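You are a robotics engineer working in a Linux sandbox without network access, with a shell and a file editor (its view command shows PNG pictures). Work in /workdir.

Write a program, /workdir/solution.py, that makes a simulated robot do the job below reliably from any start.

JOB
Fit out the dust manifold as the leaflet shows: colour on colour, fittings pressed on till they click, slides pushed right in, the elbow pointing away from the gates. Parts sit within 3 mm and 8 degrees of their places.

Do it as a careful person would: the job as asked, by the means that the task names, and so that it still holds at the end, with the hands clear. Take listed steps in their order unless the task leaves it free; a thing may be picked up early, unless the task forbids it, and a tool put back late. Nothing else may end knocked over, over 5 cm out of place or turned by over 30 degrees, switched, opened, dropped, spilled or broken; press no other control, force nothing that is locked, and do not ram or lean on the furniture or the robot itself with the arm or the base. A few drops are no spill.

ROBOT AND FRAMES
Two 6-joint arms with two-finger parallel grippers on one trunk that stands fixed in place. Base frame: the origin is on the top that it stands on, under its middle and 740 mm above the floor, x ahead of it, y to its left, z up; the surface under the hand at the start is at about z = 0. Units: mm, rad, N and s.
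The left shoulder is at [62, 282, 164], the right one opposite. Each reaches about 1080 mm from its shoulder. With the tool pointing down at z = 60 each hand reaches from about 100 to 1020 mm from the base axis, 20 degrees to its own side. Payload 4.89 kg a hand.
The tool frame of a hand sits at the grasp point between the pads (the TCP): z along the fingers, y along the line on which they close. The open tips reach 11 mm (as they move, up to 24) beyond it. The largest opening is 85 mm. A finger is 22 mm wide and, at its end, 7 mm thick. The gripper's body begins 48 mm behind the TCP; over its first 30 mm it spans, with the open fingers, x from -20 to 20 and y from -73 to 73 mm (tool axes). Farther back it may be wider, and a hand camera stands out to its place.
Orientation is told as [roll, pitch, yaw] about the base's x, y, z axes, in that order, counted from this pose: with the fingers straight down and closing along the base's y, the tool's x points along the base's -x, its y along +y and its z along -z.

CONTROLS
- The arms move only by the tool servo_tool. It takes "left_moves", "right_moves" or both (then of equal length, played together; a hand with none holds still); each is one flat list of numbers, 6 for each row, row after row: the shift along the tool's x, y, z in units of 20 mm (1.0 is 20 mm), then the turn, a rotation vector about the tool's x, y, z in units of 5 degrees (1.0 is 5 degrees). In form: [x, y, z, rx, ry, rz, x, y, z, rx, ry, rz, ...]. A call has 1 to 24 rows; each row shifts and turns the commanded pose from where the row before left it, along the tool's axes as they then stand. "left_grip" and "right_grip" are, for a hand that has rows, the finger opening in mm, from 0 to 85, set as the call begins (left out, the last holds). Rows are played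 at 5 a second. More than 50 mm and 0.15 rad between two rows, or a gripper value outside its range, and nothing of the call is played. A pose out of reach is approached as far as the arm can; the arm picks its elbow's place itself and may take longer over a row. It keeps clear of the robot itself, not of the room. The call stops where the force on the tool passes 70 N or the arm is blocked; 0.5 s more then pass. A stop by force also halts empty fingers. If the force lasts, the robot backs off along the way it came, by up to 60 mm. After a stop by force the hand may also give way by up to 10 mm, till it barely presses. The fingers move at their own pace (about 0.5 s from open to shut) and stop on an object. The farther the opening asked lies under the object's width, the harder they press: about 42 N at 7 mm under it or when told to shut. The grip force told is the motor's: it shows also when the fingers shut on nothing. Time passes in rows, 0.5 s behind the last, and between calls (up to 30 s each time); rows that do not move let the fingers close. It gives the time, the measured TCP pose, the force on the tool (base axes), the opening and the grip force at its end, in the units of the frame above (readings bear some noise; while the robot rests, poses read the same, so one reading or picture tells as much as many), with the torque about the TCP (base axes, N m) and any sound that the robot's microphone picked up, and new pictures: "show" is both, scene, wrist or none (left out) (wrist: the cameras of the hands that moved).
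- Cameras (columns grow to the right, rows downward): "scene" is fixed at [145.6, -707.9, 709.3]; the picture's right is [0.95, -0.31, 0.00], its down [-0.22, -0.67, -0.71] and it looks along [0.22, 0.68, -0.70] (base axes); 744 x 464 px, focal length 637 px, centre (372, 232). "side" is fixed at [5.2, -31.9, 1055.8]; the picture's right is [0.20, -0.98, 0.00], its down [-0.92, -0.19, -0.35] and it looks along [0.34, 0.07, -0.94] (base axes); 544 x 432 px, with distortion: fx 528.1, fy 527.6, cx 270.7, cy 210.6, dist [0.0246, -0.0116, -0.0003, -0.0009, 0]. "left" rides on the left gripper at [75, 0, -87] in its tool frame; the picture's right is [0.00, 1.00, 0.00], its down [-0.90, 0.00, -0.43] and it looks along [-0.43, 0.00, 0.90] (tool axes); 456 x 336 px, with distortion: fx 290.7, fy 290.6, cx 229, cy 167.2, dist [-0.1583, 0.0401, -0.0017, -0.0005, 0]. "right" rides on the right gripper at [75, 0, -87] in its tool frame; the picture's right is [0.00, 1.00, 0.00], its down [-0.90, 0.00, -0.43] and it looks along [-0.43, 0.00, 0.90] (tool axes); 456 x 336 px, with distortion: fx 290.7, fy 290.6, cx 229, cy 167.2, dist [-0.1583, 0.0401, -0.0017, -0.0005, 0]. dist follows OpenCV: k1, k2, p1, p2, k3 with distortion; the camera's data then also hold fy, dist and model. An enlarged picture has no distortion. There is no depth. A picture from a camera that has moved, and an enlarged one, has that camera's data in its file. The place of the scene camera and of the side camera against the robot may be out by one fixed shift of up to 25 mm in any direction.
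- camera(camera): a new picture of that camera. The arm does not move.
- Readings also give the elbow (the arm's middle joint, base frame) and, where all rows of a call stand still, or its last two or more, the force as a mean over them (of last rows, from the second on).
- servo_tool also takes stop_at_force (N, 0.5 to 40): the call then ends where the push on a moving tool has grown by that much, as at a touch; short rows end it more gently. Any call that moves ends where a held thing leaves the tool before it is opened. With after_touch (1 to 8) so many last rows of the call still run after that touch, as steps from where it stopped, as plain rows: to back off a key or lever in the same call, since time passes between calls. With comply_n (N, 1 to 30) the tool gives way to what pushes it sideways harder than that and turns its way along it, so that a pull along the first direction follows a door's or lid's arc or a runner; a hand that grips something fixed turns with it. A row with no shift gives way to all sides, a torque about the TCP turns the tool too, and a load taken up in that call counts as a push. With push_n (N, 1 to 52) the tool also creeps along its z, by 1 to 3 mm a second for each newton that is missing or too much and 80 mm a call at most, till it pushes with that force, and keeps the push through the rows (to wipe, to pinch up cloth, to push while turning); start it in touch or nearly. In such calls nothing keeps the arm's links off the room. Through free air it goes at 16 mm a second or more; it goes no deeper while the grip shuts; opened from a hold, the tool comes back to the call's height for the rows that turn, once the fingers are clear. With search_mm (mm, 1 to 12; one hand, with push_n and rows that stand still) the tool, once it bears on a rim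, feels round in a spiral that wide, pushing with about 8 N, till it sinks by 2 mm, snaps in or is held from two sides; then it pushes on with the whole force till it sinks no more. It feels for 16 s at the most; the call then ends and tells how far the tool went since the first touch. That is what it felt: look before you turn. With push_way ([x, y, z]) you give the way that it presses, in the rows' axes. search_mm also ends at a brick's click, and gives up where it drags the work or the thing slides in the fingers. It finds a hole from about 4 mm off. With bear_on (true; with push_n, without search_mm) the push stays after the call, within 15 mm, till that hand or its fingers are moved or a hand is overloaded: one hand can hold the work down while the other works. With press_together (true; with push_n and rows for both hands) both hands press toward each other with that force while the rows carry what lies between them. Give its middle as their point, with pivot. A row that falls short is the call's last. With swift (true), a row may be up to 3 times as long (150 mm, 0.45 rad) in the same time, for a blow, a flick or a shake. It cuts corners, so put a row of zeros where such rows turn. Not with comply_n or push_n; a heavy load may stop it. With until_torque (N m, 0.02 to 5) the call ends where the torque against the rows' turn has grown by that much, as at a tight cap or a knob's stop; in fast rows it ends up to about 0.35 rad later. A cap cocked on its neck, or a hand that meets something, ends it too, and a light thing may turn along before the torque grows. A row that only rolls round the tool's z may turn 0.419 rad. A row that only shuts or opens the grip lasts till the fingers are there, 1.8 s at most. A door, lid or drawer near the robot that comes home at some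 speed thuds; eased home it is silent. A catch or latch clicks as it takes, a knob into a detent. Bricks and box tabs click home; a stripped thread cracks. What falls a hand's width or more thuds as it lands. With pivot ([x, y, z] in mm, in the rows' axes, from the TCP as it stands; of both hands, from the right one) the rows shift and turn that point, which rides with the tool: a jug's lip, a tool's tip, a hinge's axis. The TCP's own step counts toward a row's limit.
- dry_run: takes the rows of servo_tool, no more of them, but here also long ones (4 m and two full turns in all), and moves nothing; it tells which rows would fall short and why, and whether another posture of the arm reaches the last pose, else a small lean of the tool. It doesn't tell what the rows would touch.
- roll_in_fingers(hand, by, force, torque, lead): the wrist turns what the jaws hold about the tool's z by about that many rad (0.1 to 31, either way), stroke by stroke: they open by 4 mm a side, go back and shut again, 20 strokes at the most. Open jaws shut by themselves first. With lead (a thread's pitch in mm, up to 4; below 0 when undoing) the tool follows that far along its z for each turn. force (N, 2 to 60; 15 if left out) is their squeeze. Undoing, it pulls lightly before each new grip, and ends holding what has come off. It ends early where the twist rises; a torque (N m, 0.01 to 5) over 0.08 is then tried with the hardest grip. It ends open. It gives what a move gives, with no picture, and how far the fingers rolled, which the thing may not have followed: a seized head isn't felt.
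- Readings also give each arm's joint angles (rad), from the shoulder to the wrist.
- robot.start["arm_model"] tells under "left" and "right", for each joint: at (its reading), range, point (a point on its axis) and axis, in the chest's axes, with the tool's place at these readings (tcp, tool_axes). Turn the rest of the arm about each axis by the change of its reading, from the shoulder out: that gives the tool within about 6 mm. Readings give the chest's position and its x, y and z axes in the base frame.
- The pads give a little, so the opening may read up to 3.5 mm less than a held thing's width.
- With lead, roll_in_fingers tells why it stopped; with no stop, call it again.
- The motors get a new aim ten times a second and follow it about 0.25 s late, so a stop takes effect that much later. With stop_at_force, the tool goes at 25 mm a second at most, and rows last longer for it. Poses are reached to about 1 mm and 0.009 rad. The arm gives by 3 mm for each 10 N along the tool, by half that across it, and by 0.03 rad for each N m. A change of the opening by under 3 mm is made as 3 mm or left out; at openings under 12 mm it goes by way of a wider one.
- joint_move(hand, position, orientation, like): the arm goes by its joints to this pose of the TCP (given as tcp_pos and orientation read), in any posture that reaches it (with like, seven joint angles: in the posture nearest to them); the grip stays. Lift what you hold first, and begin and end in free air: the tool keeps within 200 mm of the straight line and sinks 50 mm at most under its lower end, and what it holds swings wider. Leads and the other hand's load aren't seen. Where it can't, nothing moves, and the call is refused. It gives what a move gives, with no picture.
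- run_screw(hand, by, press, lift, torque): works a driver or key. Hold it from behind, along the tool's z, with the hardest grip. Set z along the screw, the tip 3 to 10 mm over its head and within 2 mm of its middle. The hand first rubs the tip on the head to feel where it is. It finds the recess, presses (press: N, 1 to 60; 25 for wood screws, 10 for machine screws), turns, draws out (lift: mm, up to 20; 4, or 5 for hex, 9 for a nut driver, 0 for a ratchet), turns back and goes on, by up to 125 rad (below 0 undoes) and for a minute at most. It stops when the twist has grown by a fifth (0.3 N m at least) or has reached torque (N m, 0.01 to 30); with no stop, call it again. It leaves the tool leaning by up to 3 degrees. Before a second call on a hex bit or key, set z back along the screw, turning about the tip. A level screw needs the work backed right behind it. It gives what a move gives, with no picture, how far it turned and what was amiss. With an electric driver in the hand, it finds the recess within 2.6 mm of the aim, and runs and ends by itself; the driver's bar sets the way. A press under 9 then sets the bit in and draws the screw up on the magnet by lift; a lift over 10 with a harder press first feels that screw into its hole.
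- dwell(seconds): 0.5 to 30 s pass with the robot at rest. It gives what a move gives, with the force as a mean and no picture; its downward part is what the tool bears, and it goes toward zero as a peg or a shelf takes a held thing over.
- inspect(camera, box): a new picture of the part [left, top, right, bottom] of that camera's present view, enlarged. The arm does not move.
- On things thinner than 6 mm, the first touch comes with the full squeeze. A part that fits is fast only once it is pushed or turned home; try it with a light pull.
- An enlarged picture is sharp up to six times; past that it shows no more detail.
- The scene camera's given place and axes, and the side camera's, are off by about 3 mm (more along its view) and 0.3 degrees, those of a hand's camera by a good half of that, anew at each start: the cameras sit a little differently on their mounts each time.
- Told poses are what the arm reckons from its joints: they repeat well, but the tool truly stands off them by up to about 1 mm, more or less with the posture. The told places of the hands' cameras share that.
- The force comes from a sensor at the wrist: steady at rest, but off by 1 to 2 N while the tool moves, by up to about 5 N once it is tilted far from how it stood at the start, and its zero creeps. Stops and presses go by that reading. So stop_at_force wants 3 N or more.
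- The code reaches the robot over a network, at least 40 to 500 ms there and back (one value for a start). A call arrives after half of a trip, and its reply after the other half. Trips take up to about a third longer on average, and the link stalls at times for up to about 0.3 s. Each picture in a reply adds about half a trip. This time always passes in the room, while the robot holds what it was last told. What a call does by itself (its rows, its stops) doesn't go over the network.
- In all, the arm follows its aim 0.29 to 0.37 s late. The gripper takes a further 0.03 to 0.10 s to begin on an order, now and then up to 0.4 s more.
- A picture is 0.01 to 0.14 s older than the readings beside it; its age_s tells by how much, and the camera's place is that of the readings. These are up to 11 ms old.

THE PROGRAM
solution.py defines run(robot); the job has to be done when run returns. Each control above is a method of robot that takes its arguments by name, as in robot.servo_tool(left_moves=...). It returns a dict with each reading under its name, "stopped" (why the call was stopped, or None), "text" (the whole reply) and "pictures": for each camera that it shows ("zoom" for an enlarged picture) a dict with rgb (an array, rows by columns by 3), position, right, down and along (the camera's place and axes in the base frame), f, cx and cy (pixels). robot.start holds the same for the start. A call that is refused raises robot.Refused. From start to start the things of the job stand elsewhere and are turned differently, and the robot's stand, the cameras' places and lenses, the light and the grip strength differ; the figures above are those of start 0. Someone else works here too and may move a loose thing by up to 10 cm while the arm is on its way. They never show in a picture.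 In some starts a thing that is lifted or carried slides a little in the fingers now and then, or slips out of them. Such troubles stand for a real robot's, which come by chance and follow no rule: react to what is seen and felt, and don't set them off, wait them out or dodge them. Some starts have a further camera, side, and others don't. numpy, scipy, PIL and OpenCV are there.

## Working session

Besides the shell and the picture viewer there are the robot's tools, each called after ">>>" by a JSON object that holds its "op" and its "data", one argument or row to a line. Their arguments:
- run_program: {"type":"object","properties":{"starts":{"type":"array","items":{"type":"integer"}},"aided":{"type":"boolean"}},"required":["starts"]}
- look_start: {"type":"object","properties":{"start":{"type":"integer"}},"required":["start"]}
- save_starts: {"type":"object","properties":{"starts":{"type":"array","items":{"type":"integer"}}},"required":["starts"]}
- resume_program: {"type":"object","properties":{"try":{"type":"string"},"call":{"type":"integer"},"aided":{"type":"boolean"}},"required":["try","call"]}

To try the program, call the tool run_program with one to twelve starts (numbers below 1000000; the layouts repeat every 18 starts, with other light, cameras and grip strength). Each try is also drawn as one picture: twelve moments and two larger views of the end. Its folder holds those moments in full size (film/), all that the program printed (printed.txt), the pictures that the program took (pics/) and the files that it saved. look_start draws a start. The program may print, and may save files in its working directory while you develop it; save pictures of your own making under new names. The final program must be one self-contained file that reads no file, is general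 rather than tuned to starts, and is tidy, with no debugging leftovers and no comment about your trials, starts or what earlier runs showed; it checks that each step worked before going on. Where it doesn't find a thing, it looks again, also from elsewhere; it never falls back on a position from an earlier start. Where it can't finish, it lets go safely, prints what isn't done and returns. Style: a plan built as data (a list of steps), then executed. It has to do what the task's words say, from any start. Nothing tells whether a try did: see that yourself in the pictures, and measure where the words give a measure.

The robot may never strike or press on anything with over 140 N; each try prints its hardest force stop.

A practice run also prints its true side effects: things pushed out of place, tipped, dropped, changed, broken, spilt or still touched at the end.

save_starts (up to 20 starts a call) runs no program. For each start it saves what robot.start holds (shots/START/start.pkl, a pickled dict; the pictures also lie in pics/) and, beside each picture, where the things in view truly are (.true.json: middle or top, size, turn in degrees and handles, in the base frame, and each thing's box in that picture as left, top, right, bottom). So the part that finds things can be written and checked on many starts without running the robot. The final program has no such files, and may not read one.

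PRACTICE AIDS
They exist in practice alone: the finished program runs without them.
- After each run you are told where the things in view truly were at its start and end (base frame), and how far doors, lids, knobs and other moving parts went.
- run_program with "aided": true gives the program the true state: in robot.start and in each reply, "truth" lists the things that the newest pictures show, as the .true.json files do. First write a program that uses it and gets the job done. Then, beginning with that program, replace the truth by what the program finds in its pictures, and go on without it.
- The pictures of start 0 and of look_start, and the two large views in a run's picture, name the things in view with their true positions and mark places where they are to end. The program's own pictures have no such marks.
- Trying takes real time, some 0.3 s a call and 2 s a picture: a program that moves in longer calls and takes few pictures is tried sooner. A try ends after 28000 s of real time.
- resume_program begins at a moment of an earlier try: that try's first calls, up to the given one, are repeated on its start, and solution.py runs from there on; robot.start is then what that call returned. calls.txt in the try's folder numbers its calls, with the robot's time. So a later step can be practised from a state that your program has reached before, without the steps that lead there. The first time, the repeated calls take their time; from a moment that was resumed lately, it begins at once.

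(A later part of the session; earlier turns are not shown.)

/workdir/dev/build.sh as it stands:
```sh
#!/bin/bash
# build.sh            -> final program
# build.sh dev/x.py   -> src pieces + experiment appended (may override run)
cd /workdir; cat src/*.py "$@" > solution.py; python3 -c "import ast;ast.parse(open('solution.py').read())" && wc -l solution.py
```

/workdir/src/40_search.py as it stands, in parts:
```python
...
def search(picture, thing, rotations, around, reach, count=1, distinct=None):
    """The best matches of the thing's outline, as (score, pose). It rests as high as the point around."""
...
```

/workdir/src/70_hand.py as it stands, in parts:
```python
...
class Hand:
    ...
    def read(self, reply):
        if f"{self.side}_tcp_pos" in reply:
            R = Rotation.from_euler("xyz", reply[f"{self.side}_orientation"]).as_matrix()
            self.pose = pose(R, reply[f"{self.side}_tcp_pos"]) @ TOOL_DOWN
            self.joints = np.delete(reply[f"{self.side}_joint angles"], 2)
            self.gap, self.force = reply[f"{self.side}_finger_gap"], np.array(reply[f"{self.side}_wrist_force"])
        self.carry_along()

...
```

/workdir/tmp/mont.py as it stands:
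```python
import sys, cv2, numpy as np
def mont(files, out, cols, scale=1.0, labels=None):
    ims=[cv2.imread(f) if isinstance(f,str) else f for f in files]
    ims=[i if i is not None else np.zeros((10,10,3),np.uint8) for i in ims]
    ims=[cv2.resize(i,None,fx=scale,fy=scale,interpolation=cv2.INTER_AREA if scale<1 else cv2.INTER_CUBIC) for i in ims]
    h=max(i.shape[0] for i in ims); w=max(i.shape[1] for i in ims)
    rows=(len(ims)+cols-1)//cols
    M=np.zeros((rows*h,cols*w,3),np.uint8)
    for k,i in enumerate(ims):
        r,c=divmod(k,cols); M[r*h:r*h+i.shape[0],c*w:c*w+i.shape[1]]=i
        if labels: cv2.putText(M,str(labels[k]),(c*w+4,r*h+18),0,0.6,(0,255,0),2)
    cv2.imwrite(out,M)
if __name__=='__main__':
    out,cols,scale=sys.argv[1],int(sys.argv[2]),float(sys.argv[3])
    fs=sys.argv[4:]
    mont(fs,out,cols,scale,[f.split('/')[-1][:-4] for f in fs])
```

```bash
cd /workdir; grep -n "depth" src/20_parts.py; python3 - <<'E'
import re,glob,collections,numpy as np
rows=collections.defaultdict(list)
for f in sorted(glob.glob('runs/0[3-5]*_start*/log.txt')):
    step=None; L=open(f).read().split('\n')
    z=lambda l: float(re.search(r'-> \[(.*?)\]',l)[1].split(',')[2])
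    for i,l in enumerate(L):
        if l.startswith('== STEP'): step=l.split()[-1]
        if re.search(r'moves: 11, push_n',l) and step!='slide':
            z0=z(L[i-1]); seq=[]; j=i
            while 'push_n' in L[j]:
                n=float(re.search(r'push_n: ([\d.]+)',L[j])[1])
                if 'moves: 4,' not in L[j]: seq.append((round(n),round(z0-z(L[j]),1),'S' if 'snap' in L[j] else 's' if 'search' in L[j] else ''))
                j+=1
            rows[step].append((f[5:17],seq))
for k,v in rows.items():
    ok=[s for _,s in v if any(x[2]=='S' for x in s)]
    print(k,len(v),'snapped',len(ok),'at push',collections.Counter(len(s) for s in ok))
    first=np.array([s[0][1] for s in ok]); print('  travel after 8N: pct',np.percentile(first,[0,2,10,50,100]).round(1))
    pre=np.array([s[1][1] for s in ok if len(s)>2]); 
    if len(pre): print('  travel after 16N when not yet snapped',np.percentile(pre,[0,10,50,100]).round(1))
    for n,s in v:
        if not any(x[2]=='S' for x in s) or s[0][1]<np.median(first)-2.5: print('    ',n,' '.join(f"{a}N:{b}{c}" for a,b,c in s))
E
```

```text
88:def tip_depth(gap):
95:    tip, half = tip_depth(gap), gap / 2
125:        depth = (reach - 11 * abs(np.sin(a))) / np.cos(a) if abs(pitch) < 50 else 7
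126:        T = frame @ turn(Z, spin_by) @ turn(Y, pitch) @ TOOL_DOWN @ shift(0, 0, depth - tip_depth(width))
143:            found.append(Grip(shift(point) @ R @ shift(-edge, 0, -tip_depth(gap)), gap, abs(pitch)))
151:    It goes into its place along way, over the last depth mm. Spare grips get it out of a tight spot.
154:    def __init__(self, shape, symmetry, spins, all_grips=(), spare_grips=(), all_presses=(), way=-Z, depth=12):
161:        self.presses, self.way, self.depth = all_presses, way, depth
216:             presses((0, -13.9, 9), 0, (90, 270), Y), way=Y, depth=50)
elbow 28 snapped 28 at push Counter({3: 25, 2: 3})
  travel after 8N: pct [13.6 13.7 14.1 14.6 15.7]
  travel after 16N when not yet snapped [13.7 14.2 14.8 16. ]
cap 54 snapped 54 at push Counter({2: 42, 1: 9, 3: 2, 5: 1})
  travel after 8N: pct [ 7.6 11.8 14.3 15.6 17. ]
  travel after 16N when not yet snapped [13.3 13.5 14.2 15.7]
     042_start223 7N:7.6 9N:14.2s 15N:16.3S
     044_start218 8N:11.8 16N:13.3 22N:14.3S
     048_start249 9N:11.8 17N:14.8S
gate 70 snapped 70 at push Counter({3: 68, 4: 1, 2: 1})
  travel after 8N: pct [10.3 12.5 14.8 15.4 16.7]
  travel after 16N when not yet snapped [14.4 15.  15.6 16.8]
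     051_start257 8N:11.5 16N:15.3 22N:16.3S
     051_start259 8N:10.3 16N:15.9S
cuff 64 snapped 48 at push Counter({4: 24, 3: 22, 2: 1, 5: 1})
  travel after 8N: pct [ 4.7  5.8  8.4 16.  17.6]
  travel after 16N when not yet snapped [15.2 16.1 16.9 18.4]
     042_start218 7N:9.5 15N:13.2 21N:13.4 27N:13.7 33N:14.3
     042_start223 8N:13.1 16N:16.0 22N:17.6S
     042_start223 8N:16.0 16N:16.1 22N:17.1 28N:21.6
     044_start216 8N:8.5 16N:16.5 22N:17.0 28N:17.7S
     044_start218 9N:8.2 11N:17.2S
     044_start218 8N:6.5 10N:16.3s 16N:16.8 22N:17.6S
     044_start219 8N:17.0 16N:17.1 22N:18.2 28N:22.0
     044_start219 7N:17.2 15N:17.4 21N:18.4 27N:23.1
     044_start226 7N:16.0 15N:16.2 21N:17.3 27N:24.3
     044_start227 11N:12.0 19N:16.2 25N:16.4 31N:19.7 37N:23.0S
     048_start249 8N:10.3 16N:16.2 22N:18.4 28N:19.9S
     048_start249 9N:4.7 11N:15.2s 17N:15.7 23N:16.6S
     048_start249 8N:8.8 16N:16.3 22N:18.4S
     048_start250 8N:6.7 10N:17.0s 16N:17.5 22N:18.3S
     048_start250 8N:16.8 16N:17.1 22N:17.7 28N:21.9
     048_start250 8N:16.7 16N:17.2 22N:18.0 28N:21.8
     051_start250 8N:16.6 16N:16.7 22N:17.3 28N:22.7
     051_start250 8N:17.4 16N:17.7 22N:18.6 28N:23.0
     051_start253 9N:16.3 17N:16.7 23N:17.1 29N:21.4
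     051_start254 8N:15.9 16N:17.5 22N:17.9 28N:22.3
     051_start255 6N:8.7 14N:17.2 20N:17.3 26N:18.3S
     051_start255 11N:11.9 19N:16.1 25N:16.3 31N:20.4S
     051_start255 8N:17.9 16N:18.1 22N:18.4 28N:22.8
     051_start256 8N:16.5 16N:16.7 22N:17.9 28N:22.3
     051_start256 8N:17.2 16N:17.3 22N:17.8 28N:22.8
     051_start257 9N:5.9 11N:15.5s 17N:16.4 23N:17.6S
     051_start257 9N:9.5 17N:12.1 23N:12.3 29N:14.1 35N:20.9
     051_start258 8N:17.3 16N:17.4 22N:18.2 28N:23.1
```

```bash
cd /workdir; dev/build.sh; cp solution.py dev/sol_run052.py; awk 'length>120' solution.py | wc -l
```

```text
2099 solution.py
0
```

>>> {"op": "run_program", "data": {
  "starts": [260,261,262,263,264,265,266,267,268,269,270,271],
  "aided": false
}}

```text
start 260: the program ran to its end; ended at 562 s after 373 calls; force stops 0; side effects: none; picture: runs/052_start260/film.png
truly, at the start (base frame, mm): manifold base middle [258.0, -39.0, 37.0], turned -86.0 degrees; gate slide middle [187.0, -265.0, 29.0], turned -90.0 degrees; gate slide middle [275.0, -265.0, 29.0], turned -90.0 degrees; gate slide middle [404.0, -250.0, 20.0], turned 166.0 degrees; red blast gate middle [275.0, 225.0, 29.0], turned -90.0 degrees; red hose cuff middle [398.0, 367.0, 30.0], turned 21.0 degrees; yellow blast gate middle [372.0, 194.0, 29.0], turned -104.0 degrees; yellow hose cuff middle [40.0, 292.0, 25.0], turned 159.0 degrees; blue blast gate middle [149.0, 181.0, 26.0], turned -123.0 degrees; blue hose cuff middle [226.0, 358.0, 34.0], turned -50.0 degrees; outlet elbow middle [442.0, -469.0, 20.0], turned -56.0 degrees; blanking cap middle [187.0, -355.0, 18.0], turned -90.0 degrees; blanking cap middle [275.0, -355.0, 18.0], turned -90.0 degrees; leaflet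 middle [544.0, 1.0, 133.0], turned -88.0 degrees; gate board middle [275.0, 270.0, 5.0], turned -90.0 degrees; slide board middle [275.0, -310.0, 9.0], turned -90.0 degrees
truly, at the end (base frame, mm): manifold base middle [258.0, -39.0, 37.0], turned -86.0 degrees; gate slide middle [206.0, 48.0, 90.0], turned -85.0 degrees; gate slide middle [212.0, -42.0, 90.0], turned -86.0 degrees; gate slide middle [219.0, -132.0, 90.0], turned -86.0 degrees; red blast gate middle [216.0, 48.0, 82.0], turned -85.0 degrees; red hose cuff middle [216.0, 48.0, 114.0], turned -71.0 degrees; yellow blast gate middle [222.0, -41.0, 82.0], turned -86.0 degrees; yellow hose cuff middle [222.0, -41.0, 114.0], turned 99.0 degrees; blue blast gate middle [229.0, -131.0, 82.0], turned -86.0 degrees; blue hose cuff middle [229.0, -131.0, 114.0], turned 151.0 degrees; outlet elbow middle [316.0, -34.0, 96.0], turned -86.0 degrees; blanking cap middle [313.0, -125.0, 71.0], turned -35.0 degrees; blanking cap middle [300.0, 55.0, 71.0], turned -6.0 degrees; slide board middle [275.0, -310.0, 9.0], turned -90.0 degrees

start 261: the program ran to its end; ended at 608 s after 397 calls; force stops 0; side effects: none; picture: runs/052_start261/film.png
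truly, at the start (base frame, mm): manifold base middle [261.0, -48.0, 37.0], turned 164.0 degrees; gate slide middle [178.0, -298.0, 29.0], turned 76.0 degrees; gate slide middle [295.0, -230.0, 12.0], turned 40.0 degrees; gate slide middle [362.0, -315.0, 29.0], turned -94.0 degrees; red blast gate middle [275.0, 175.0, 29.0], turned -90.0 degrees; red hose cuff middle [415.0, 280.0, 30.0], turned -98.0 degrees; yellow blast gate middle [401.0, 140.0, 27.0], turned -160.0 degrees; yellow hose cuff middle [129.0, 288.0, 29.0], turned 52.0 degrees; blue blast gate middle [187.0, 175.0, 29.0], turned -90.0 degrees; blue hose cuff middle [275.0, 265.0, 34.0], turned -90.0 degrees; outlet elbow middle [359.0, -389.0, 29.0], turned 45.0 degrees; blanking cap middle [180.0, -392.0, 18.0], turned -94.0 degrees; blanking cap middle [268.0, -398.0, 18.0], turned -94.0 degrees; leaflet middle [545.0, -70.0, 133.0], turned -90.0 degrees; gate board middle [275.0, 220.0, 5.0], turned -90.0 degrees; slide board middle [271.0, -353.0, 9.0], turned -94.0 degrees
truly, at the end (base frame, mm): manifold base middle [261.0, -48.0, 37.0], turned 164.0 degrees; gate slide middle [274.0, -3.0, 90.0], turned 164.0 degrees; gate slide middle [361.0, -28.0, 90.0], turned 164.0 degrees; gate slide middle [187.0, 21.0, 90.0], turned 164.0 degrees; red blast gate middle [358.0, -38.0, 82.0], turned 164.0 degrees; red hose cuff middle [358.0, -38.0, 114.0], turned -160.0 degrees; yellow blast gate middle [271.0, -13.0, 82.0], turned 164.0 degrees; yellow hose cuff middle [271.0, -13.0, 114.0], turned 33.0 degrees; blue blast gate middle [184.0, 11.0, 82.0], turned 164.0 degrees; blue hose cuff middle [184.0, 11.0, 114.0], turned -166.0 degrees; outlet elbow middle [246.0, -104.0, 96.0], turned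 167.0 degrees; blanking cap middle [162.0, -70.0, 71.0], turned -109.0 degrees; blanking cap middle [335.0, -118.0, 71.0], turned -123.0 degrees; slide board middle [274.0, -351.0, 9.0], turned -94.0 degrees
yellow gate's slide: the left hand did not arrive: it fell short

start 262: the program ran to its end; ended at 578 s after 376 calls; force stops 0; side effects: none; picture: runs/052_start262/film.png
truly, at the start (base frame, mm): manifold base middle [268.0, 53.0, 37.0], turned 175.0 degrees; gate slide middle [187.0, -265.0, 29.0], turned -90.0 degrees; gate slide middle [275.0, -265.0, 29.0], turned -90.0 degrees; gate slide middle [363.0, -265.0, 29.0], turned -90.0 degrees; red blast gate middle [275.0, 225.0, 29.0], turned -90.0 degrees; red hose cuff middle [412.0, 316.0, 31.0], turned 99.0 degrees; yellow blast gate middle [377.0, 242.0, 29.0], turned 17.0 degrees; yellow hose cuff middle [183.0, 329.0, 34.0], turned -156.0 degrees; blue blast gate middle [154.0, 225.0, 29.0], turned -165.0 degrees; blue hose cuff middle [272.0, 341.0, 34.0], turned -4.0 degrees; outlet elbow middle [416.0, -381.0, 23.0], turned -15.0 degrees; blanking cap middle [187.0, -355.0, 18.0], turned -90.0 degrees; blanking cap middle [266.0, -336.0, 18.0], turned 134.0 degrees; leaflet middle [555.0, -47.0, 133.0], turned -89.0 degrees; slide board middle [275.0, -310.0, 9.0], turned -90.0 degrees; gate board middle [275.0, 270.0, 5.0], turned -90.0 degrees
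truly, at the end (base frame, mm): manifold base middle [267.0, 53.0, 37.0], turned 175.0 degrees; gate slide middle [361.0, 92.0, 90.0], turned 175.0 degrees; gate slide middle [271.0, 99.0, 90.0], turned 175.0 degrees; gate slide middle [181.0, 107.0, 90.0], turned 175.0 degrees; red blast gate middle [360.0, 82.0, 82.0], turned 175.0 degrees; red hose cuff middle [360.0, 82.0, 114.0], turned 42.0 degrees; yellow blast gate middle [270.0, 89.0, 82.0], turned 175.0 degrees; yellow hose cuff middle [270.0, 89.0, 114.0], turned -160.0 degrees; blue blast gate middle [181.0, 96.0, 82.0], turned 175.0 degrees; blue hose cuff middle [181.0, 97.0, 114.0], turned -58.0 degrees; outlet elbow middle [263.0, -4.0, 96.0], turned 175.0 degrees; blanking cap middle [174.0, 13.0, 71.0], turned -32.0 degrees; blanking cap middle [353.0, -2.0, 71.0], turned -171.0 degrees; slide board middle [275.0, -310.0, 9.0], turned -90.0 degrees

start 263: the program ran to its end; ended at 655 s after 377 calls; force stops 0; side effects: none; picture: runs/052_start263/film.png
truly, at the start (base frame, mm): manifold base middle [402.0, 14.0, 37.0], turned -74.0 degrees; gate slide middle [287.0, -215.0, 29.0], turned -90.0 degrees; gate slide middle [375.0, -215.0, 29.0], turned -90.0 degrees; gate slide middle [463.0, -215.0, 29.0], turned -90.0 degrees; red blast gate middle [341.0, 296.0, 29.0], turned -179.0 degrees; red hose cuff middle [504.0, 414.0, 29.0], turned -150.0 degrees; yellow blast gate middle [516.0, 303.0, 25.0], turned -93.0 degrees; yellow hose cuff middle [234.0, 341.0, 30.0], turned 41.0 degrees; blue blast gate middle [254.0, 238.0, 27.0], turned -175.0 degrees; blue hose cuff middle [429.0, 377.0, 34.0], turned -147.0 degrees; outlet elbow middle [459.0, -367.0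, 24.0], turned 11.0 degrees; blanking cap middle [287.0, -305.0, 18.0], turned -90.0 degrees; blanking cap middle [375.0, -305.0, 18.0], turned -90.0 degrees; leaflet middle [648.0, 17.0, 133.0], turned -92.0 degrees; slide board middle [375.0, -260.0, 9.0], turned -90.0 degrees; gate board middle [375.0, 320.0, 5.0], turned -90.0 degrees
truly, at the end (base frame, mm): manifold base middle [402.0, 14.0, 37.0], turned -74.0 degrees; gate slide middle [357.0, 2.0, 90.0], turned -75.0 degrees; gate slide middle [382.0, -85.0, 90.0], turned -75.0 degrees; gate slide middle [333.0, 89.0, 90.0], turned -75.0 degrees; red blast gate middle [343.0, 91.0, 82.0], turned -74.0 degrees; red hose cuff middle [343.0, 91.0, 114.0], turned 168.0 degrees; yellow blast gate middle [367.0, 5.0, 82.0], turned -74.0 degrees; yellow hose cuff middle [367.0, 5.0, 114.0], turned 93.0 degrees; blue blast gate middle [392.0, -82.0, 82.0], turned -75.0 degrees; blue hose cuff middle [392.0, -82.0, 114.0], turned 163.0 degrees; outlet elbow middle [458.0, 30.0, 96.0], turned -74.0 degrees; blanking cap middle [473.0, -59.0, 71.0], turned -16.0 degrees; blanking cap middle [424.0, 114.0, 71.0], turned -69.0 degrees; gate board middle [375.0, 320.0, 5.0], turned -90.0 degrees

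start 264: the program ran to its end; ended at 510 s after 368 calls; force stops 0; side effects: none; picture: runs/052_start264/film.png
truly, at the start (base frame, mm): manifold base middle [288.0, 22.0, 37.0], turned 11.0 degrees; gate slide middle [230.0, -265.0, 29.0], turned 134.0 degrees; gate slide middle [331.0, -213.0, 22.0], turned 24.0 degrees; gate slide middle [447.0, -213.0, 22.0], turned -39.0 degrees; red blast gate middle [334.0, 220.0, 29.0], turned -94.0 degrees; red hose cuff middle [452.0, 336.0, 34.0], turned -69.0 degrees; yellow blast gate middle [422.0, 213.0, 29.0], turned -94.0 degrees; yellow hose cuff middle [135.0, 296.0, 25.0], turned 115.0 degrees; blue blast gate middle [238.0, 244.0, 29.0], turned -86.0 degrees; blue hose cuff middle [343.0, 342.0, 34.0], turned 2.0 degrees; outlet elbow middle [456.0, -390.0, 26.0], turned -64.0 degrees; blanking cap middle [246.0, -351.0, 18.0], turned -86.0 degrees; blanking cap middle [333.0, -345.0, 18.0], turned -86.0 degrees; leaflet middle [595.0, -20.0, 133.0], turned -90.0 degrees; slide board middle [330.0, -300.0, 9.0], turned -86.0 degrees; gate board middle [337.0, 265.0, 5.0], turned -94.0 degrees
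truly, at the end (base frame, mm): manifold base middle [288.0, 22.0, 37.0], turned 11.0 degrees; gate slide middle [209.0, -40.0, 90.0], turned 11.0 degrees; gate slide middle [298.0, -23.0, 90.0], turned 11.0 degrees; gate slide middle [386.0, -6.0, 90.0], turned 10.0 degrees; red blast gate middle [207.0, -30.0, 82.0], turned 11.0 degrees; red hose cuff middle [207.0, -30.0, 114.0], turned -116.0 degrees; yellow blast gate middle [295.0, -13.0, 82.0], turned 11.0 degrees; yellow hose cuff middle [295.0, -13.0, 114.0], turned 116.0 degrees; blue blast gate middle [384.0, 4.0, 82.0], turned 10.0 degrees; blue hose cuff middle [384.0, 4.0, 114.0], turned -70.0 degrees; outlet elbow middle [278.0, 79.0, 96.0], turned 11.0 degrees; blanking cap middle [368.0, 86.0, 71.0], turned -11.0 degrees; blanking cap middle [191.0, 53.0, 71.0], turned -44.0 degrees; slide board middle [330.0, -300.0, 9.0], turned -86.0 degrees

start 265: the program ran to its end; ended at 1684 s after 942 calls; force stops 0; side effects: none; picture: runs/052_start265/film.png
truly, at the start (base frame, mm): manifold base middle [327.0, -94.0, 37.0], turned -83.0 degrees; gate slide middle [237.0, -315.0, 29.0], turned -90.0 degrees; gate slide middle [325.0, -315.0, 29.0], turned -90.0 degrees; gate slide middle [413.0, -315.0, 29.0], turned -90.0 degrees; red blast gate middle [325.0, 175.0, 29.0], turned -90.0 degrees; red hose cuff middle [462.0, 252.0, 31.0], turned 120.0 degrees; yellow blast gate middle [422.0, 149.0, 29.0], turned -55.0 degrees; yellow hose cuff middle [141.0, 283.0, 25.0], turned -36.0 degrees; blue blast gate middle [224.0, 136.0, 29.0], turned -29.0 degrees; blue hose cuff middle [278.0, 324.0, 30.0], turned 89.0 degrees; outlet elbow middle [484.0, -415.0,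 23.0], turned -25.0 degrees; blanking cap middle [260.0, -398.0, 18.0], turned -94.0 degrees; blanking cap middle [325.0, -405.0, 18.0], turned -90.0 degrees; leaflet middle [598.0, -118.0, 133.0], turned -88.0 degrees; gate board middle [325.0, 220.0, 5.0], turned -90.0 degrees; slide board middle [325.0, -360.0, 9.0], turned -90.0 degrees
truly, at the end (base frame, mm): manifold base middle [327.0, -94.0, 37.0], turned -83.0 degrees; gate slide middle [270.0, -10.0, 90.0], turned -83.0 degrees; gate slide middle [281.0, -100.0, 90.0], turned -82.0 degrees; gate slide middle [293.0, -189.0, 90.0], turned -83.0 degrees; red blast gate middle [280.0, -9.0, 82.0], turned -83.0 degrees; red hose cuff middle [280.0, -9.0, 114.0], turned 80.0 degrees; yellow blast gate middle [292.0, -98.0, 82.0], turned -83.0 degrees; yellow hose cuff middle [292.0, -98.0, 114.0], turned -117.0 degrees; blue blast gate middle [303.0, -187.0, 82.0], turned -83.0 degrees; blue hose cuff middle [303.0, -187.0, 114.0], turned -12.0 degrees; outlet elbow middle [385.0, -86.0, 96.0], turned -82.0 degrees; blanking cap middle [386.0, -177.0, 71.0], turned 163.0 degrees; blanking cap middle [364.0, 2.0, 71.0], turned -37.0 degrees; slide board middle [325.0, -360.0, 9.0], turned -90.0 degrees
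right cap: the cap 2 slipped out of the fingers
right cap: the cap 2 is not where it was
right cap: the cap 2 is not where it was
right cap: the fingers could not get round the cap 2
elbow: the elbow is not where it was
yellow cuff: cannot make out the yellow cuff in the fingers
yellow cuff: cannot make out the yellow cuff in the fingers

start 266: the program ran to its end; ended at 637 s after 405 calls; force stops 0; side effects: none; picture: runs/052_start266/film.png
truly, at the start (base frame, mm): manifold base middle [299.0, -97.0, 37.0], turned -11.0 degrees; gate slide middle [258.0, -350.0, 29.0], turned -97.0 degrees; gate slide middle [344.0, -358.0, 29.0], turned 55.0 degrees; gate slide middle [433.0, -370.0, 29.0], turned -97.0 degrees; red blast gate middle [325.0, 125.0, 29.0], turned -90.0 degrees; red hose cuff middle [408.0, 253.0, 34.0], turned 39.0 degrees; yellow blast gate middle [461.0, 138.0, 27.0], turned -109.0 degrees; yellow hose cuff middle [97.0, 146.0, 25.0], turned 24.0 degrees; blue blast gate middle [204.0, 74.0, 26.0], turned 123.0 degrees; blue hose cuff middle [271.0, 251.0, 34.0], turned -36.0 degrees; outlet elbow middle [462.0, -479.0, 28.0], turned -19.0 degrees; blanking cap middle [248.0, -439.0, 18.0], turned -97.0 degrees; blanking cap middle [336.0, -449.0, 18.0], turned -97.0 degrees; leaflet middle [606.0, -103.0, 133.0], turned -89.0 degrees; slide board middle [341.0, -405.0, 9.0], turned -97.0 degrees; gate board middle [325.0, 170.0, 5.0], turned -90.0 degrees
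truly, at the end (base frame, mm): manifold base middle [299.0, -96.0, 37.0], turned -11.0 degrees; gate slide middle [202.0, -124.0, 90.0], turned -11.0 degrees; gate slide middle [379.0, -159.0, 90.0], turned -10.0 degrees; gate slide middle [290.0, -142.0, 90.0], turned -11.0 degrees; red blast gate middle [204.0, -114.0, 82.0], turned -11.0 degrees; red hose cuff middle [204.0, -114.0, 114.0], turned 13.0 degrees; yellow blast gate middle [293.0, -132.0, 82.0], turned -11.0 degrees; yellow hose cuff middle [293.0, -132.0, 114.0], turned -43.0 degrees; blue blast gate middle [381.0, -149.0, 82.0], turned -11.0 degrees; blue hose cuff middle [381.0, -149.0, 114.0], turned -77.0 degrees; outlet elbow middle [311.0, -39.0, 96.0], turned -12.0 degrees; blanking cap middle [397.0, -66.0, 71.0], turned -37.0 degrees; blanking cap middle [220.0, -32.0, 71.0], turned -1.0 degrees; slide board middle [341.0, -405.0, 9.0], turned -97.0 degrees
blue gate's slide: the slide 1 does not enter its slot

start 267: the program ran to its end; ended at 699 s after 383 calls; force stops 0; side effects: none; picture: runs/052_start267/film.png
truly, at the start (base frame, mm): manifold base middle [304.0, -85.0, 37.0], turned -77.0 degrees; gate slide middle [187.0, -315.0, 29.0], turned -90.0 degrees; gate slide middle [275.0, -315.0, 29.0], turned -90.0 degrees; gate slide middle [363.0, -315.0, 29.0], turned -90.0 degrees; red blast gate middle [274.0, 188.0, 29.0], turned 32.0 degrees; red hose cuff middle [348.0, 282.0, 34.0], turned 145.0 degrees; yellow blast gate middle [396.0, 175.0, 29.0], turned 161.0 degrees; yellow hose cuff middle [-19.0, 185.0, 25.0], turned -87.0 degrees; blue blast gate middle [173.0, 148.0, 29.0], turned -178.0 degrees; blue hose cuff middle [275.0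, 265.0, 34.0], turned -90.0 degrees; outlet elbow middle [439.0, -448.0, 25.0], turned 4.0 degrees; blanking cap middle [229.0, -386.0, 18.0], turned -53.0 degrees; blanking cap middle [316.0, -401.0, 18.0], turned 170.0 degrees; leaflet middle [542.0, -123.0, 133.0], turned -92.0 degrees; slide board middle [275.0, -360.0, 9.0], turned -90.0 degrees; gate board middle [275.0, 220.0, 5.0], turned -90.0 degrees
truly, at the end (base frame, mm): manifold base middle [304.0, -85.0, 37.0], turned -77.0 degrees; gate slide middle [278.0, -183.0, 90.0], turned -78.0 degrees; gate slide middle [239.0, -7.0, 90.0], turned -78.0 degrees; gate slide middle [259.0, -95.0, 90.0], turned -77.0 degrees; red blast gate middle [249.0, -5.0, 82.0], turned -77.0 degrees; red hose cuff middle [249.0, -5.0, 114.0], turned 96.0 degrees; yellow blast gate middle [269.0, -92.0, 82.0], turned -77.0 degrees; yellow hose cuff middle [269.0, -92.0, 114.0], turned -36.0 degrees; blue blast gate middle [288.0, -180.0, 82.0], turned -78.0 degrees; blue hose cuff middle [288.0, -180.0, 114.0], turned -134.0 degrees; outlet elbow middle [360.0, -72.0, 96.0], turned -78.0 degrees; blanking cap middle [370.0, -162.0, 71.0], turned -20.0 degrees; blanking cap middle [331.0, 14.0, 71.0], turned 166.0 degrees; slide board middle [275.0, -360.0, 9.0], turned -90.0 degrees

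start 268: the program ran to its end; ended at 607 s after 371 calls; force stops 0; side effects: none; picture: runs/052_start268/film.png
truly, at the start (base frame, mm): manifold base middle [364.0, -15.0, 37.0], turned -118.0 degrees; gate slide middle [283.0, -252.0, 29.0], turned -97.0 degrees; gate slide middle [385.0, -239.0, 26.0], turned -63.0 degrees; gate slide middle [503.0, -267.0, 19.0], turned 3.0 degrees; red blast gate middle [375.0, 225.0, 29.0], turned -90.0 degrees; red hose cuff middle [461.0, 379.0, 30.0], turned -17.0 degrees; yellow blast gate middle [463.0, 225.0, 29.0], turned -90.0 degrees; yellow hose cuff middle [124.0, 185.0, 25.0], turned -51.0 degrees; blue blast gate middle [285.0, 247.0, 29.0], turned 95.0 degrees; blue hose cuff middle [300.0, 346.0, 34.0], turned 85.0 degrees; outlet elbow middle [453.0, -367.0, 30.0], turned -55.0 degrees; blanking cap middle [273.0, -341.0, 18.0], turned -97.0 degrees; blanking cap middle [363.0, -324.0, 18.0], turned 101.0 degrees; gate board middle [375.0, 270.0, 5.0], turned -90.0 degrees; slide board middle [365.0, -307.0, 9.0], turned -97.0 degrees; leaflet middle [648.0, 18.0, 133.0], turned -93.0 degrees
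truly, at the end (base frame, mm): manifold base middle [364.0, -15.0, 37.0], turned -118.0 degrees; gate slide middle [281.0, -72.0, 90.0], turned -118.0 degrees; gate slide middle [324.0, 7.0, 90.0], turned -118.0 degrees; gate slide middle [366.0, 87.0, 90.0], turned -118.0 degrees; red blast gate middle [375.0, 81.0, 82.0], turned -118.0 degrees; red hose cuff middle [375.0, 81.0, 114.0], turned 63.0 degrees; yellow blast gate middle [333.0, 2.0, 82.0], turned -118.0 degrees; yellow hose cuff middle [333.0, 2.0, 114.0], turned -104.0 degrees; blue blast gate middle [290.0, -77.0, 82.0], turned -118.0 degrees; blue hose cuff middle [290.0, -77.0, 114.0], turned 74.0 degrees; outlet elbow middle [416.0, -42.0, 96.0], turned -117.0 degrees; blanking cap middle [364.0, -117.0, 71.0], turned -58.0 degrees; blanking cap middle [449.0, 42.0, 71.0], turned 120.0 degrees; slide board middle [365.0, -307.0, 9.0], turned -97.0 degrees
red gate's slide: the slide 1 has moved in the fingers

start 269: the program ran to its end; ended at 661 s after 415 calls; force stops 0; side effects: none; picture: runs/052_start269/film.png
truly, at the start (base frame, mm): manifold base middle [244.0, -51.0, 37.0], turned 177.0 degrees; gate slide middle [187.0, -315.0, 29.0], turned -90.0 degrees; gate slide middle [276.0, -254.0, 17.0], turned -92.0 degrees; gate slide middle [399.0, -289.0, 22.0], turned 94.0 degrees; red blast gate middle [294.0, 144.0, 29.0], turned 44.0 degrees; red hose cuff middle [355.0, 245.0, 34.0], turned -2.0 degrees; yellow blast gate middle [388.0, 134.0, 27.0], turned -4.0 degrees; yellow hose cuff middle [56.0, 166.0, 25.0], turned 130.0 degrees; blue blast gate middle [184.0, 148.0, 29.0], turned -7.0 degrees; blue hose cuff middle [357.0, 325.0, 30.0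], turned -117.0 degrees; outlet elbow middle [407.0, -444.0, 27.0], turned -2.0 degrees; blanking cap middle [205.0, -396.0, 18.0], turned -122.0 degrees; blanking cap middle [275.0, -405.0, 18.0], turned -90.0 degrees; leaflet middle [559.0, -98.0, 133.0], turned -90.0 degrees; gate board middle [275.0, 220.0, 5.0], turned -90.0 degrees; slide board middle [275.0, -360.0, 9.0], turned -90.0 degrees
truly, at the end (base frame, mm): manifold base middle [244.0, -51.0, 37.0], turned 177.0 degrees; gate slide middle [156.0, -1.0, 90.0], turned 177.0 degrees; gate slide middle [246.0, -5.0, 90.0], turned 177.0 degrees; red blast gate middle [335.0, -20.0, 82.0], turned 177.0 degrees; red hose cuff middle [335.0, -20.0, 114.0], turned -53.0 degrees; yellow blast gate middle [246.0, -15.0, 82.0], turned 177.0 degrees; yellow hose cuff middle [246.0, -15.0, 114.0], turned 171.0 degrees; blue blast gate middle [156.0, -11.0, 82.0], turned 177.0 degrees; blue hose cuff middle [156.0, -11.0, 114.0], turned -139.0 degrees; outlet elbow middle [241.0, -109.0, 96.0], turned 176.0 degrees; blanking cap middle [152.0, -95.0, 71.0], turned -107.0 degrees; blanking cap middle [331.0, -104.0, 71.0], turned -24.0 degrees; slide board middle [275.0, -360.0, 9.0], turned -90.0 degrees
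yellow gate: the yellow gate is not where it was

start 270: the program ran to its end; ended at 634 s after 376 calls; force stops 0; side effects: none; picture: runs/052_start270/film.png
truly, at the start (base frame, mm): manifold base middle [292.0, 65.0, 37.0], turned 172.0 degrees; gate slide middle [233.0, -235.0, 29.0], turned 174.0 degrees; gate slide middle [315.0, -221.0, 29.0], turned -92.0 degrees; gate slide middle [403.0, -224.0, 29.0], turned -92.0 degrees; red blast gate middle [338.0, 324.0, 29.0], turned 11.0 degrees; red hose cuff middle [465.0, 360.0, 30.0], turned -4.0 degrees; yellow blast gate middle [424.0, 214.0, 25.0], turned -93.0 degrees; yellow hose cuff middle [181.0, 378.0, 30.0], turned -60.0 degrees; blue blast gate middle [218.0, 214.0, 25.0], turned -3.0 degrees; blue hose cuff middle [378.0, 406.0, 34.0], turned -36.0 degrees; outlet elbow middle [430.0, -343.0, 29.0], turned -9.0 degrees; blanking cap middle [224.0, -307.0, 18.0], turned -92.0 degrees; blanking cap middle [312.0, -163.0, 15.0], turned -94.0 degrees; leaflet middle [584.0, 50.0, 133.0], turned -86.0 degrees; slide board middle [314.0, -266.0, 9.0], turned -92.0 degrees; gate board middle [325.0, 320.0, 5.0], turned -90.0 degrees
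truly, at the end (base frame, mm): manifold base middle [292.0, 64.0, 37.0], turned 172.0 degrees; gate slide middle [388.0, 98.0, 90.0], turned 173.0 degrees; gate slide middle [299.0, 110.0, 90.0], turned 172.0 degrees; gate slide middle [210.0, 122.0, 90.0], turned 172.0 degrees; red blast gate middle [386.0, 88.0, 82.0], turned 172.0 degrees; red hose cuff middle [386.0, 88.0, 114.0], turned -59.0 degrees; yellow blast gate middle [297.0, 100.0, 82.0], turned 172.0 degrees; yellow hose cuff middle [297.0, 100.0, 114.0], turned -127.0 degrees; blue blast gate middle [208.0, 112.0, 82.0], turned 172.0 degrees; blue hose cuff middle [208.0, 112.0, 114.0], turned -66.0 degrees; outlet elbow middle [285.0, 7.0, 96.0], turned 172.0 degrees; blanking cap middle [197.0, 29.0, 71.0], turned -39.0 degrees; blanking cap middle [375.0, 5.0, 71.0], turned -89.0 degrees; gate board middle [325.0, 320.0, 5.0], turned -90.0 degrees

start 271: the program ran to its end; ended at 530 s after 363 calls; force stops 0; side effects: none; picture: runs/052_start271/film.png
truly, at the start (base frame, mm): manifold base middle [261.0, -15.0, 37.0], turned -86.0 degrees; gate slide middle [186.0, -238.0, 29.0], turned -97.0 degrees; gate slide middle [274.0, -249.0, 29.0], turned -97.0 degrees; gate slide middle [361.0, -260.0, 29.0], turned -97.0 degrees; red blast gate middle [285.0, 225.0, 29.0], turned -94.0 degrees; red hose cuff middle [371.0, 342.0, 34.0], turned 79.0 degrees; yellow blast gate middle [394.0, 215.0, 29.0], turned 102.0 degrees; yellow hose cuff middle [107.0, 285.0, 25.0], turned 20.0 degrees; blue blast gate middle [163.0, 212.0, 29.0], turned 41.0 degrees; blue hose cuff middle [279.0, 359.0, 34.0], turned -13.0 degrees; outlet elbow middle [358.0, -406.0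, 27.0], turned -62.0 degrees; blanking cap middle [200.0, -306.0, 18.0], turned -108.0 degrees; blanking cap middle [263.0, -339.0, 18.0], turned -97.0 degrees; leaflet middle [542.0, -13.0, 133.0], turned -90.0 degrees; gate board middle [288.0, 270.0, 5.0], turned -94.0 degrees
truly, at the end (base frame, mm): manifold base middle [260.0, -15.0, 37.0], turned -86.0 degrees; gate slide middle [208.0, 71.0, 90.0], turned -86.0 degrees; gate slide middle [214.0, -19.0, 90.0], turned -86.0 degrees; gate slide middle [220.0, -109.0, 90.0], turned -86.0 degrees; red blast gate middle [218.0, 72.0, 82.0], turned -86.0 degrees; red hose cuff middle [218.0, 72.0, 114.0], turned 3.0 degrees; yellow blast gate middle [224.0, -18.0, 82.0], turned -86.0 degrees; yellow hose cuff middle [224.0, -18.0, 114.0], turned 129.0 degrees; blue blast gate middle [230.0, -107.0, 82.0], turned -86.0 degrees; blue hose cuff middle [230.0, -107.0, 114.0], turned -10.0 degrees; outlet elbow middle [318.0, -11.0, 96.0], turned -87.0 degrees; blanking cap middle [314.0, -102.0, 71.0], turned -84.0 degrees; blanking cap middle [302.0, 78.0, 71.0], turned -148.0 degrees
```

```bash
cd /workdir; F=$(ls runs/052_start269/pics/*.png | tail -6); python3 tmp/mont.py tmp/m269.png 3 0.9 $F; grep dwell runs/052_start265/calls.txt | paste -sd'|'; grep dwell runs/052_start266/calls.txt; ls runs/052_start265/pics/*.png | wc -l
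```

```text
77 127.7 s dwell|306 547.2 s dwell|537 1007.1 s dwell|588 1108.4 s dwell|617 1155.2 s dwell|846 1526.8 s dwell|848 1529.7 s dwell
290 469.8 s dwell
564
```

View /workdir/tmp/m269.png

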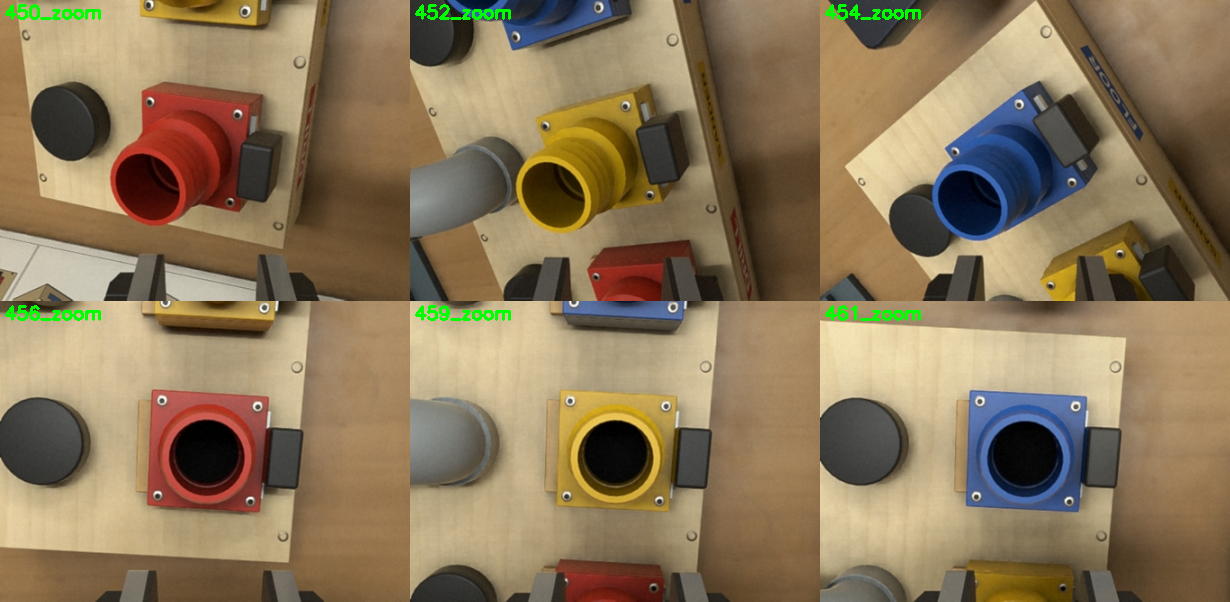

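```bash
cd /workdir; python3 - <<'E'
import glob,os,json
L=[l.split() for l in open('runs/052_start265/calls.txt')]
pics=[f for f in sorted(glob.glob('runs/052_start265/pics/*.png'),key=lambda f:int(os.path.basename(f).split('_')[0])) if '/000_' not in f]
calls=[l for l in L if l[3] in('camera','inspect')]
print(len(pics),len(calls))
m={int(c[0]):f for c,f in zip(calls,pics)}
json.dump(m,open('tmp/map265.json','w'))
def near(a,b): return [f for c,f in m.items() if a<=c<=b]
print([os.path.basename(f) for f in near(70,100)])
print([os.path.basename(f) for f in near(295,312)])
print([os.path.basename(f) for f in near(525,600)])
sel=near(70,84)[:5]+near(296,306)[-3:]+near(528,537)[-2:]+near(570,588)[-2:]
open('tmp/sel.txt','w').write(' '.join(sel))
E
python3 tmp/mont.py tmp/m265.png 4 0.9 $(cat tmp/sel.txt)
```

```text
560 560
['087_zoom.png', '093_zoom.png', '099_right.png', '100_zoom.png', '102_zoom.png', '103_zoom.png', '104_zoom.png', '105_zoom.png', '108_right.png', '109_zoom.png', '110_zoom.png', '111_zoom.png', '112_zoom.png', '113_zoom.png', '117_left.png', '118_zoom.png', '119_zoom.png', '120_zoom.png', '121_zoom.png']
['338_zoom.png', '339_zoom.png', '340_zoom.png', '341_zoom.png', '342_zoom.png', '345_right.png', '346_zoom.png', '349_zoom.png', '353_right.png', '354_zoom.png', '355_zoom.png', '356_zoom.png']
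['581_right.png', '582_zoom.png', '583_zoom.png', '584_zoom.png', '585_zoom.png', '586_zoom.png', '588_right.png', '589_zoom.png', '591_zoom.png', '596_right.png', '597_zoom.png', '598_zoom.png', '599_zoom.png', '600_zoom.png', '601_zoom.png', '603_right.png', '604_zoom.png', '605_zoom.png', '606_zoom.png', '607_zoom.png', '608_zoom.png', '610_right.png', '611_zoom.png', '612_zoom.png', '613_zoom.png', '614_zoom.png', '615_zoom.png', '617_right.png', '618_zoom.png', '619_zoom.png', '620_zoom.png', '621_zoom.png', '622_zoom.png', '624_right.png', '625_zoom.png', '626_zoom.png', '629_right.png', '630_zoom.png', '631_zoom.png', '632_zoom.png', '633_zoom.png', '634_zoom.png', '636_zoom.png', '648_right.png', '649_zoom.png', '652_zoom.png', '658_zoom.png']
```

View /workdir/tmp/m265.png

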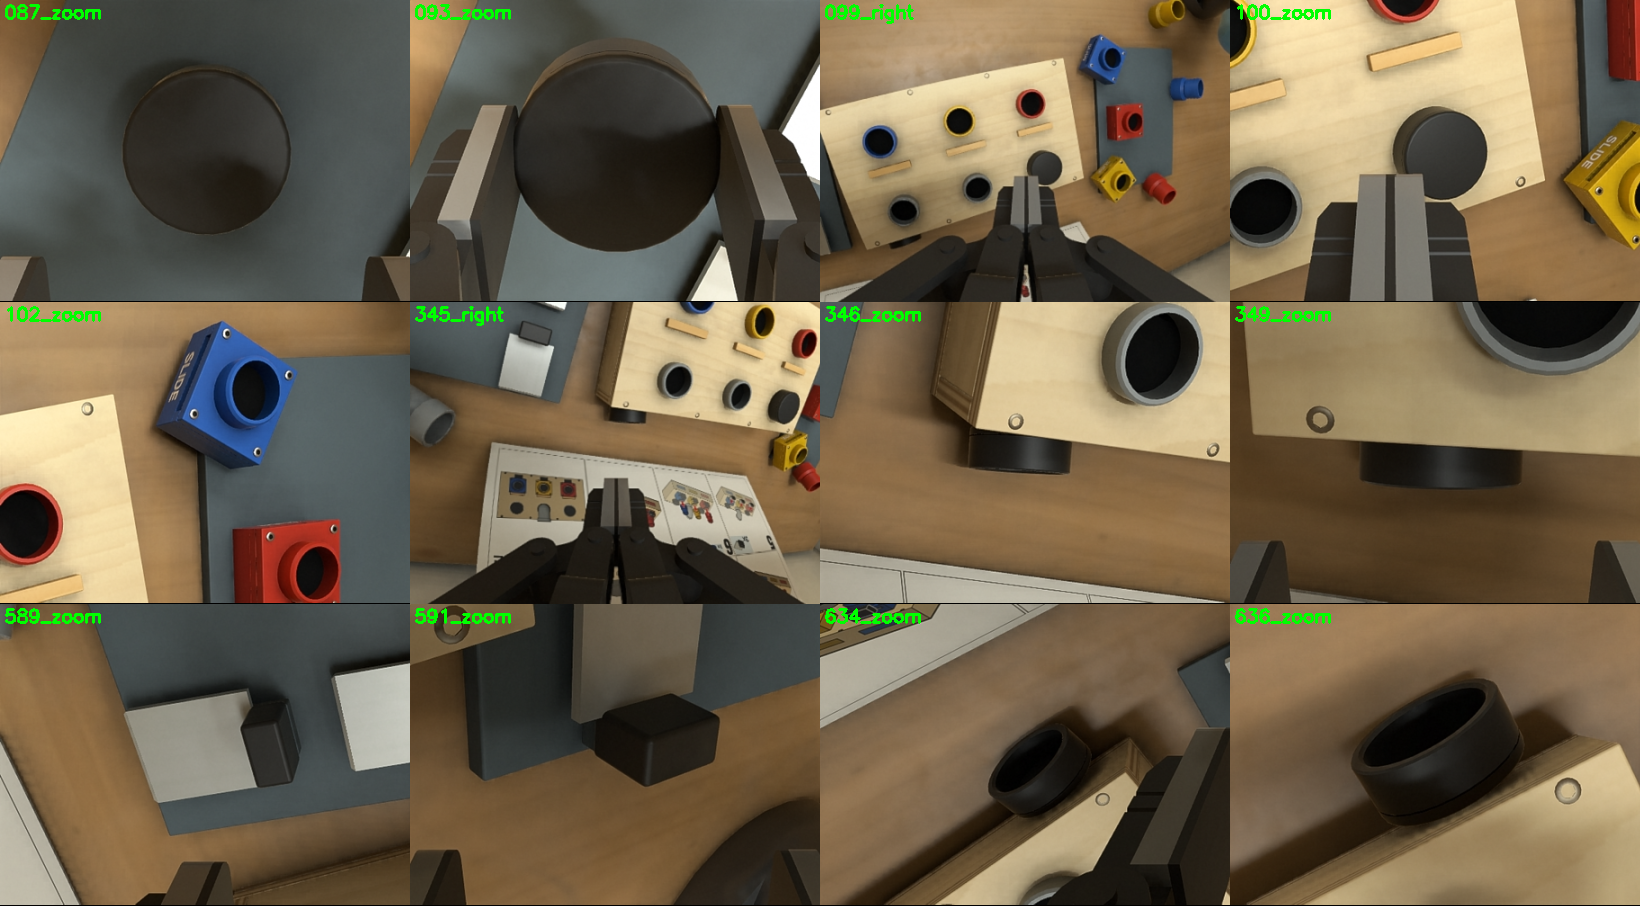

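```bash
cd /workdir; python3 - <<'E'
import glob,os,json
def cmap(run):
    L=[l.split() for l in open(f'runs/{run}/calls.txt')]
    pics=[f for f in sorted(glob.glob(f'runs/{run}/pics/*.png'),key=lambda f:int(os.path.basename(f).split('_')[0])) if '/000_' not in f]
    return {int(c[0]):f for c,f in zip([l for l in L if l[3] in('camera','inspect')],pics)}
m=cmap('052_start265'); a=[f for c,f in m.items() if 834<=c<=848][-4:]
m=cmap('052_start266'); b=[f for c,f in m.items() if 215<=c<=290][-2:]+[f for c,f in m.items() if 290<c<=305][:2]
open('tmp/sel.txt','w').write(' '.join(a+b)); print(a+b)
E
python3 tmp/mont.py tmp/m265.png 4 0.9 $(cat tmp/sel.txt); sed -n 836,850p runs/052_start265/calls.txt | paste -sd'|'
```

```text
['runs/052_start265/pics/905_zoom.png', 'runs/052_start265/pics/907_zoom.png', 'runs/052_start265/pics/908_zoom.png', 'runs/052_start265/pics/910_zoom.png', 'runs/052_start266/pics/294_zoom.png', 'runs/052_start266/pics/297_zoom.png', 'runs/052_start266/pics/334_zoom.png', 'runs/052_start266/pics/336_zoom.png']
836 1511.4 s servo_tool|837 1511.7 s inspect|838 1513.9 s servo_tool|839 1516.3 s servo_tool|840 1518.2 s servo_tool|841 1519.8 s servo_tool|842 1520.0 s inspect|843 1523.4 s servo_tool|844 1523.7 s inspect|845 1524.2 s inspect|846 1526.8 s dwell|847 1527.0 s inspect|848 1529.7 s dwell|849 1536.8 s servo_tool|850 1538.3 s servo_tool
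```

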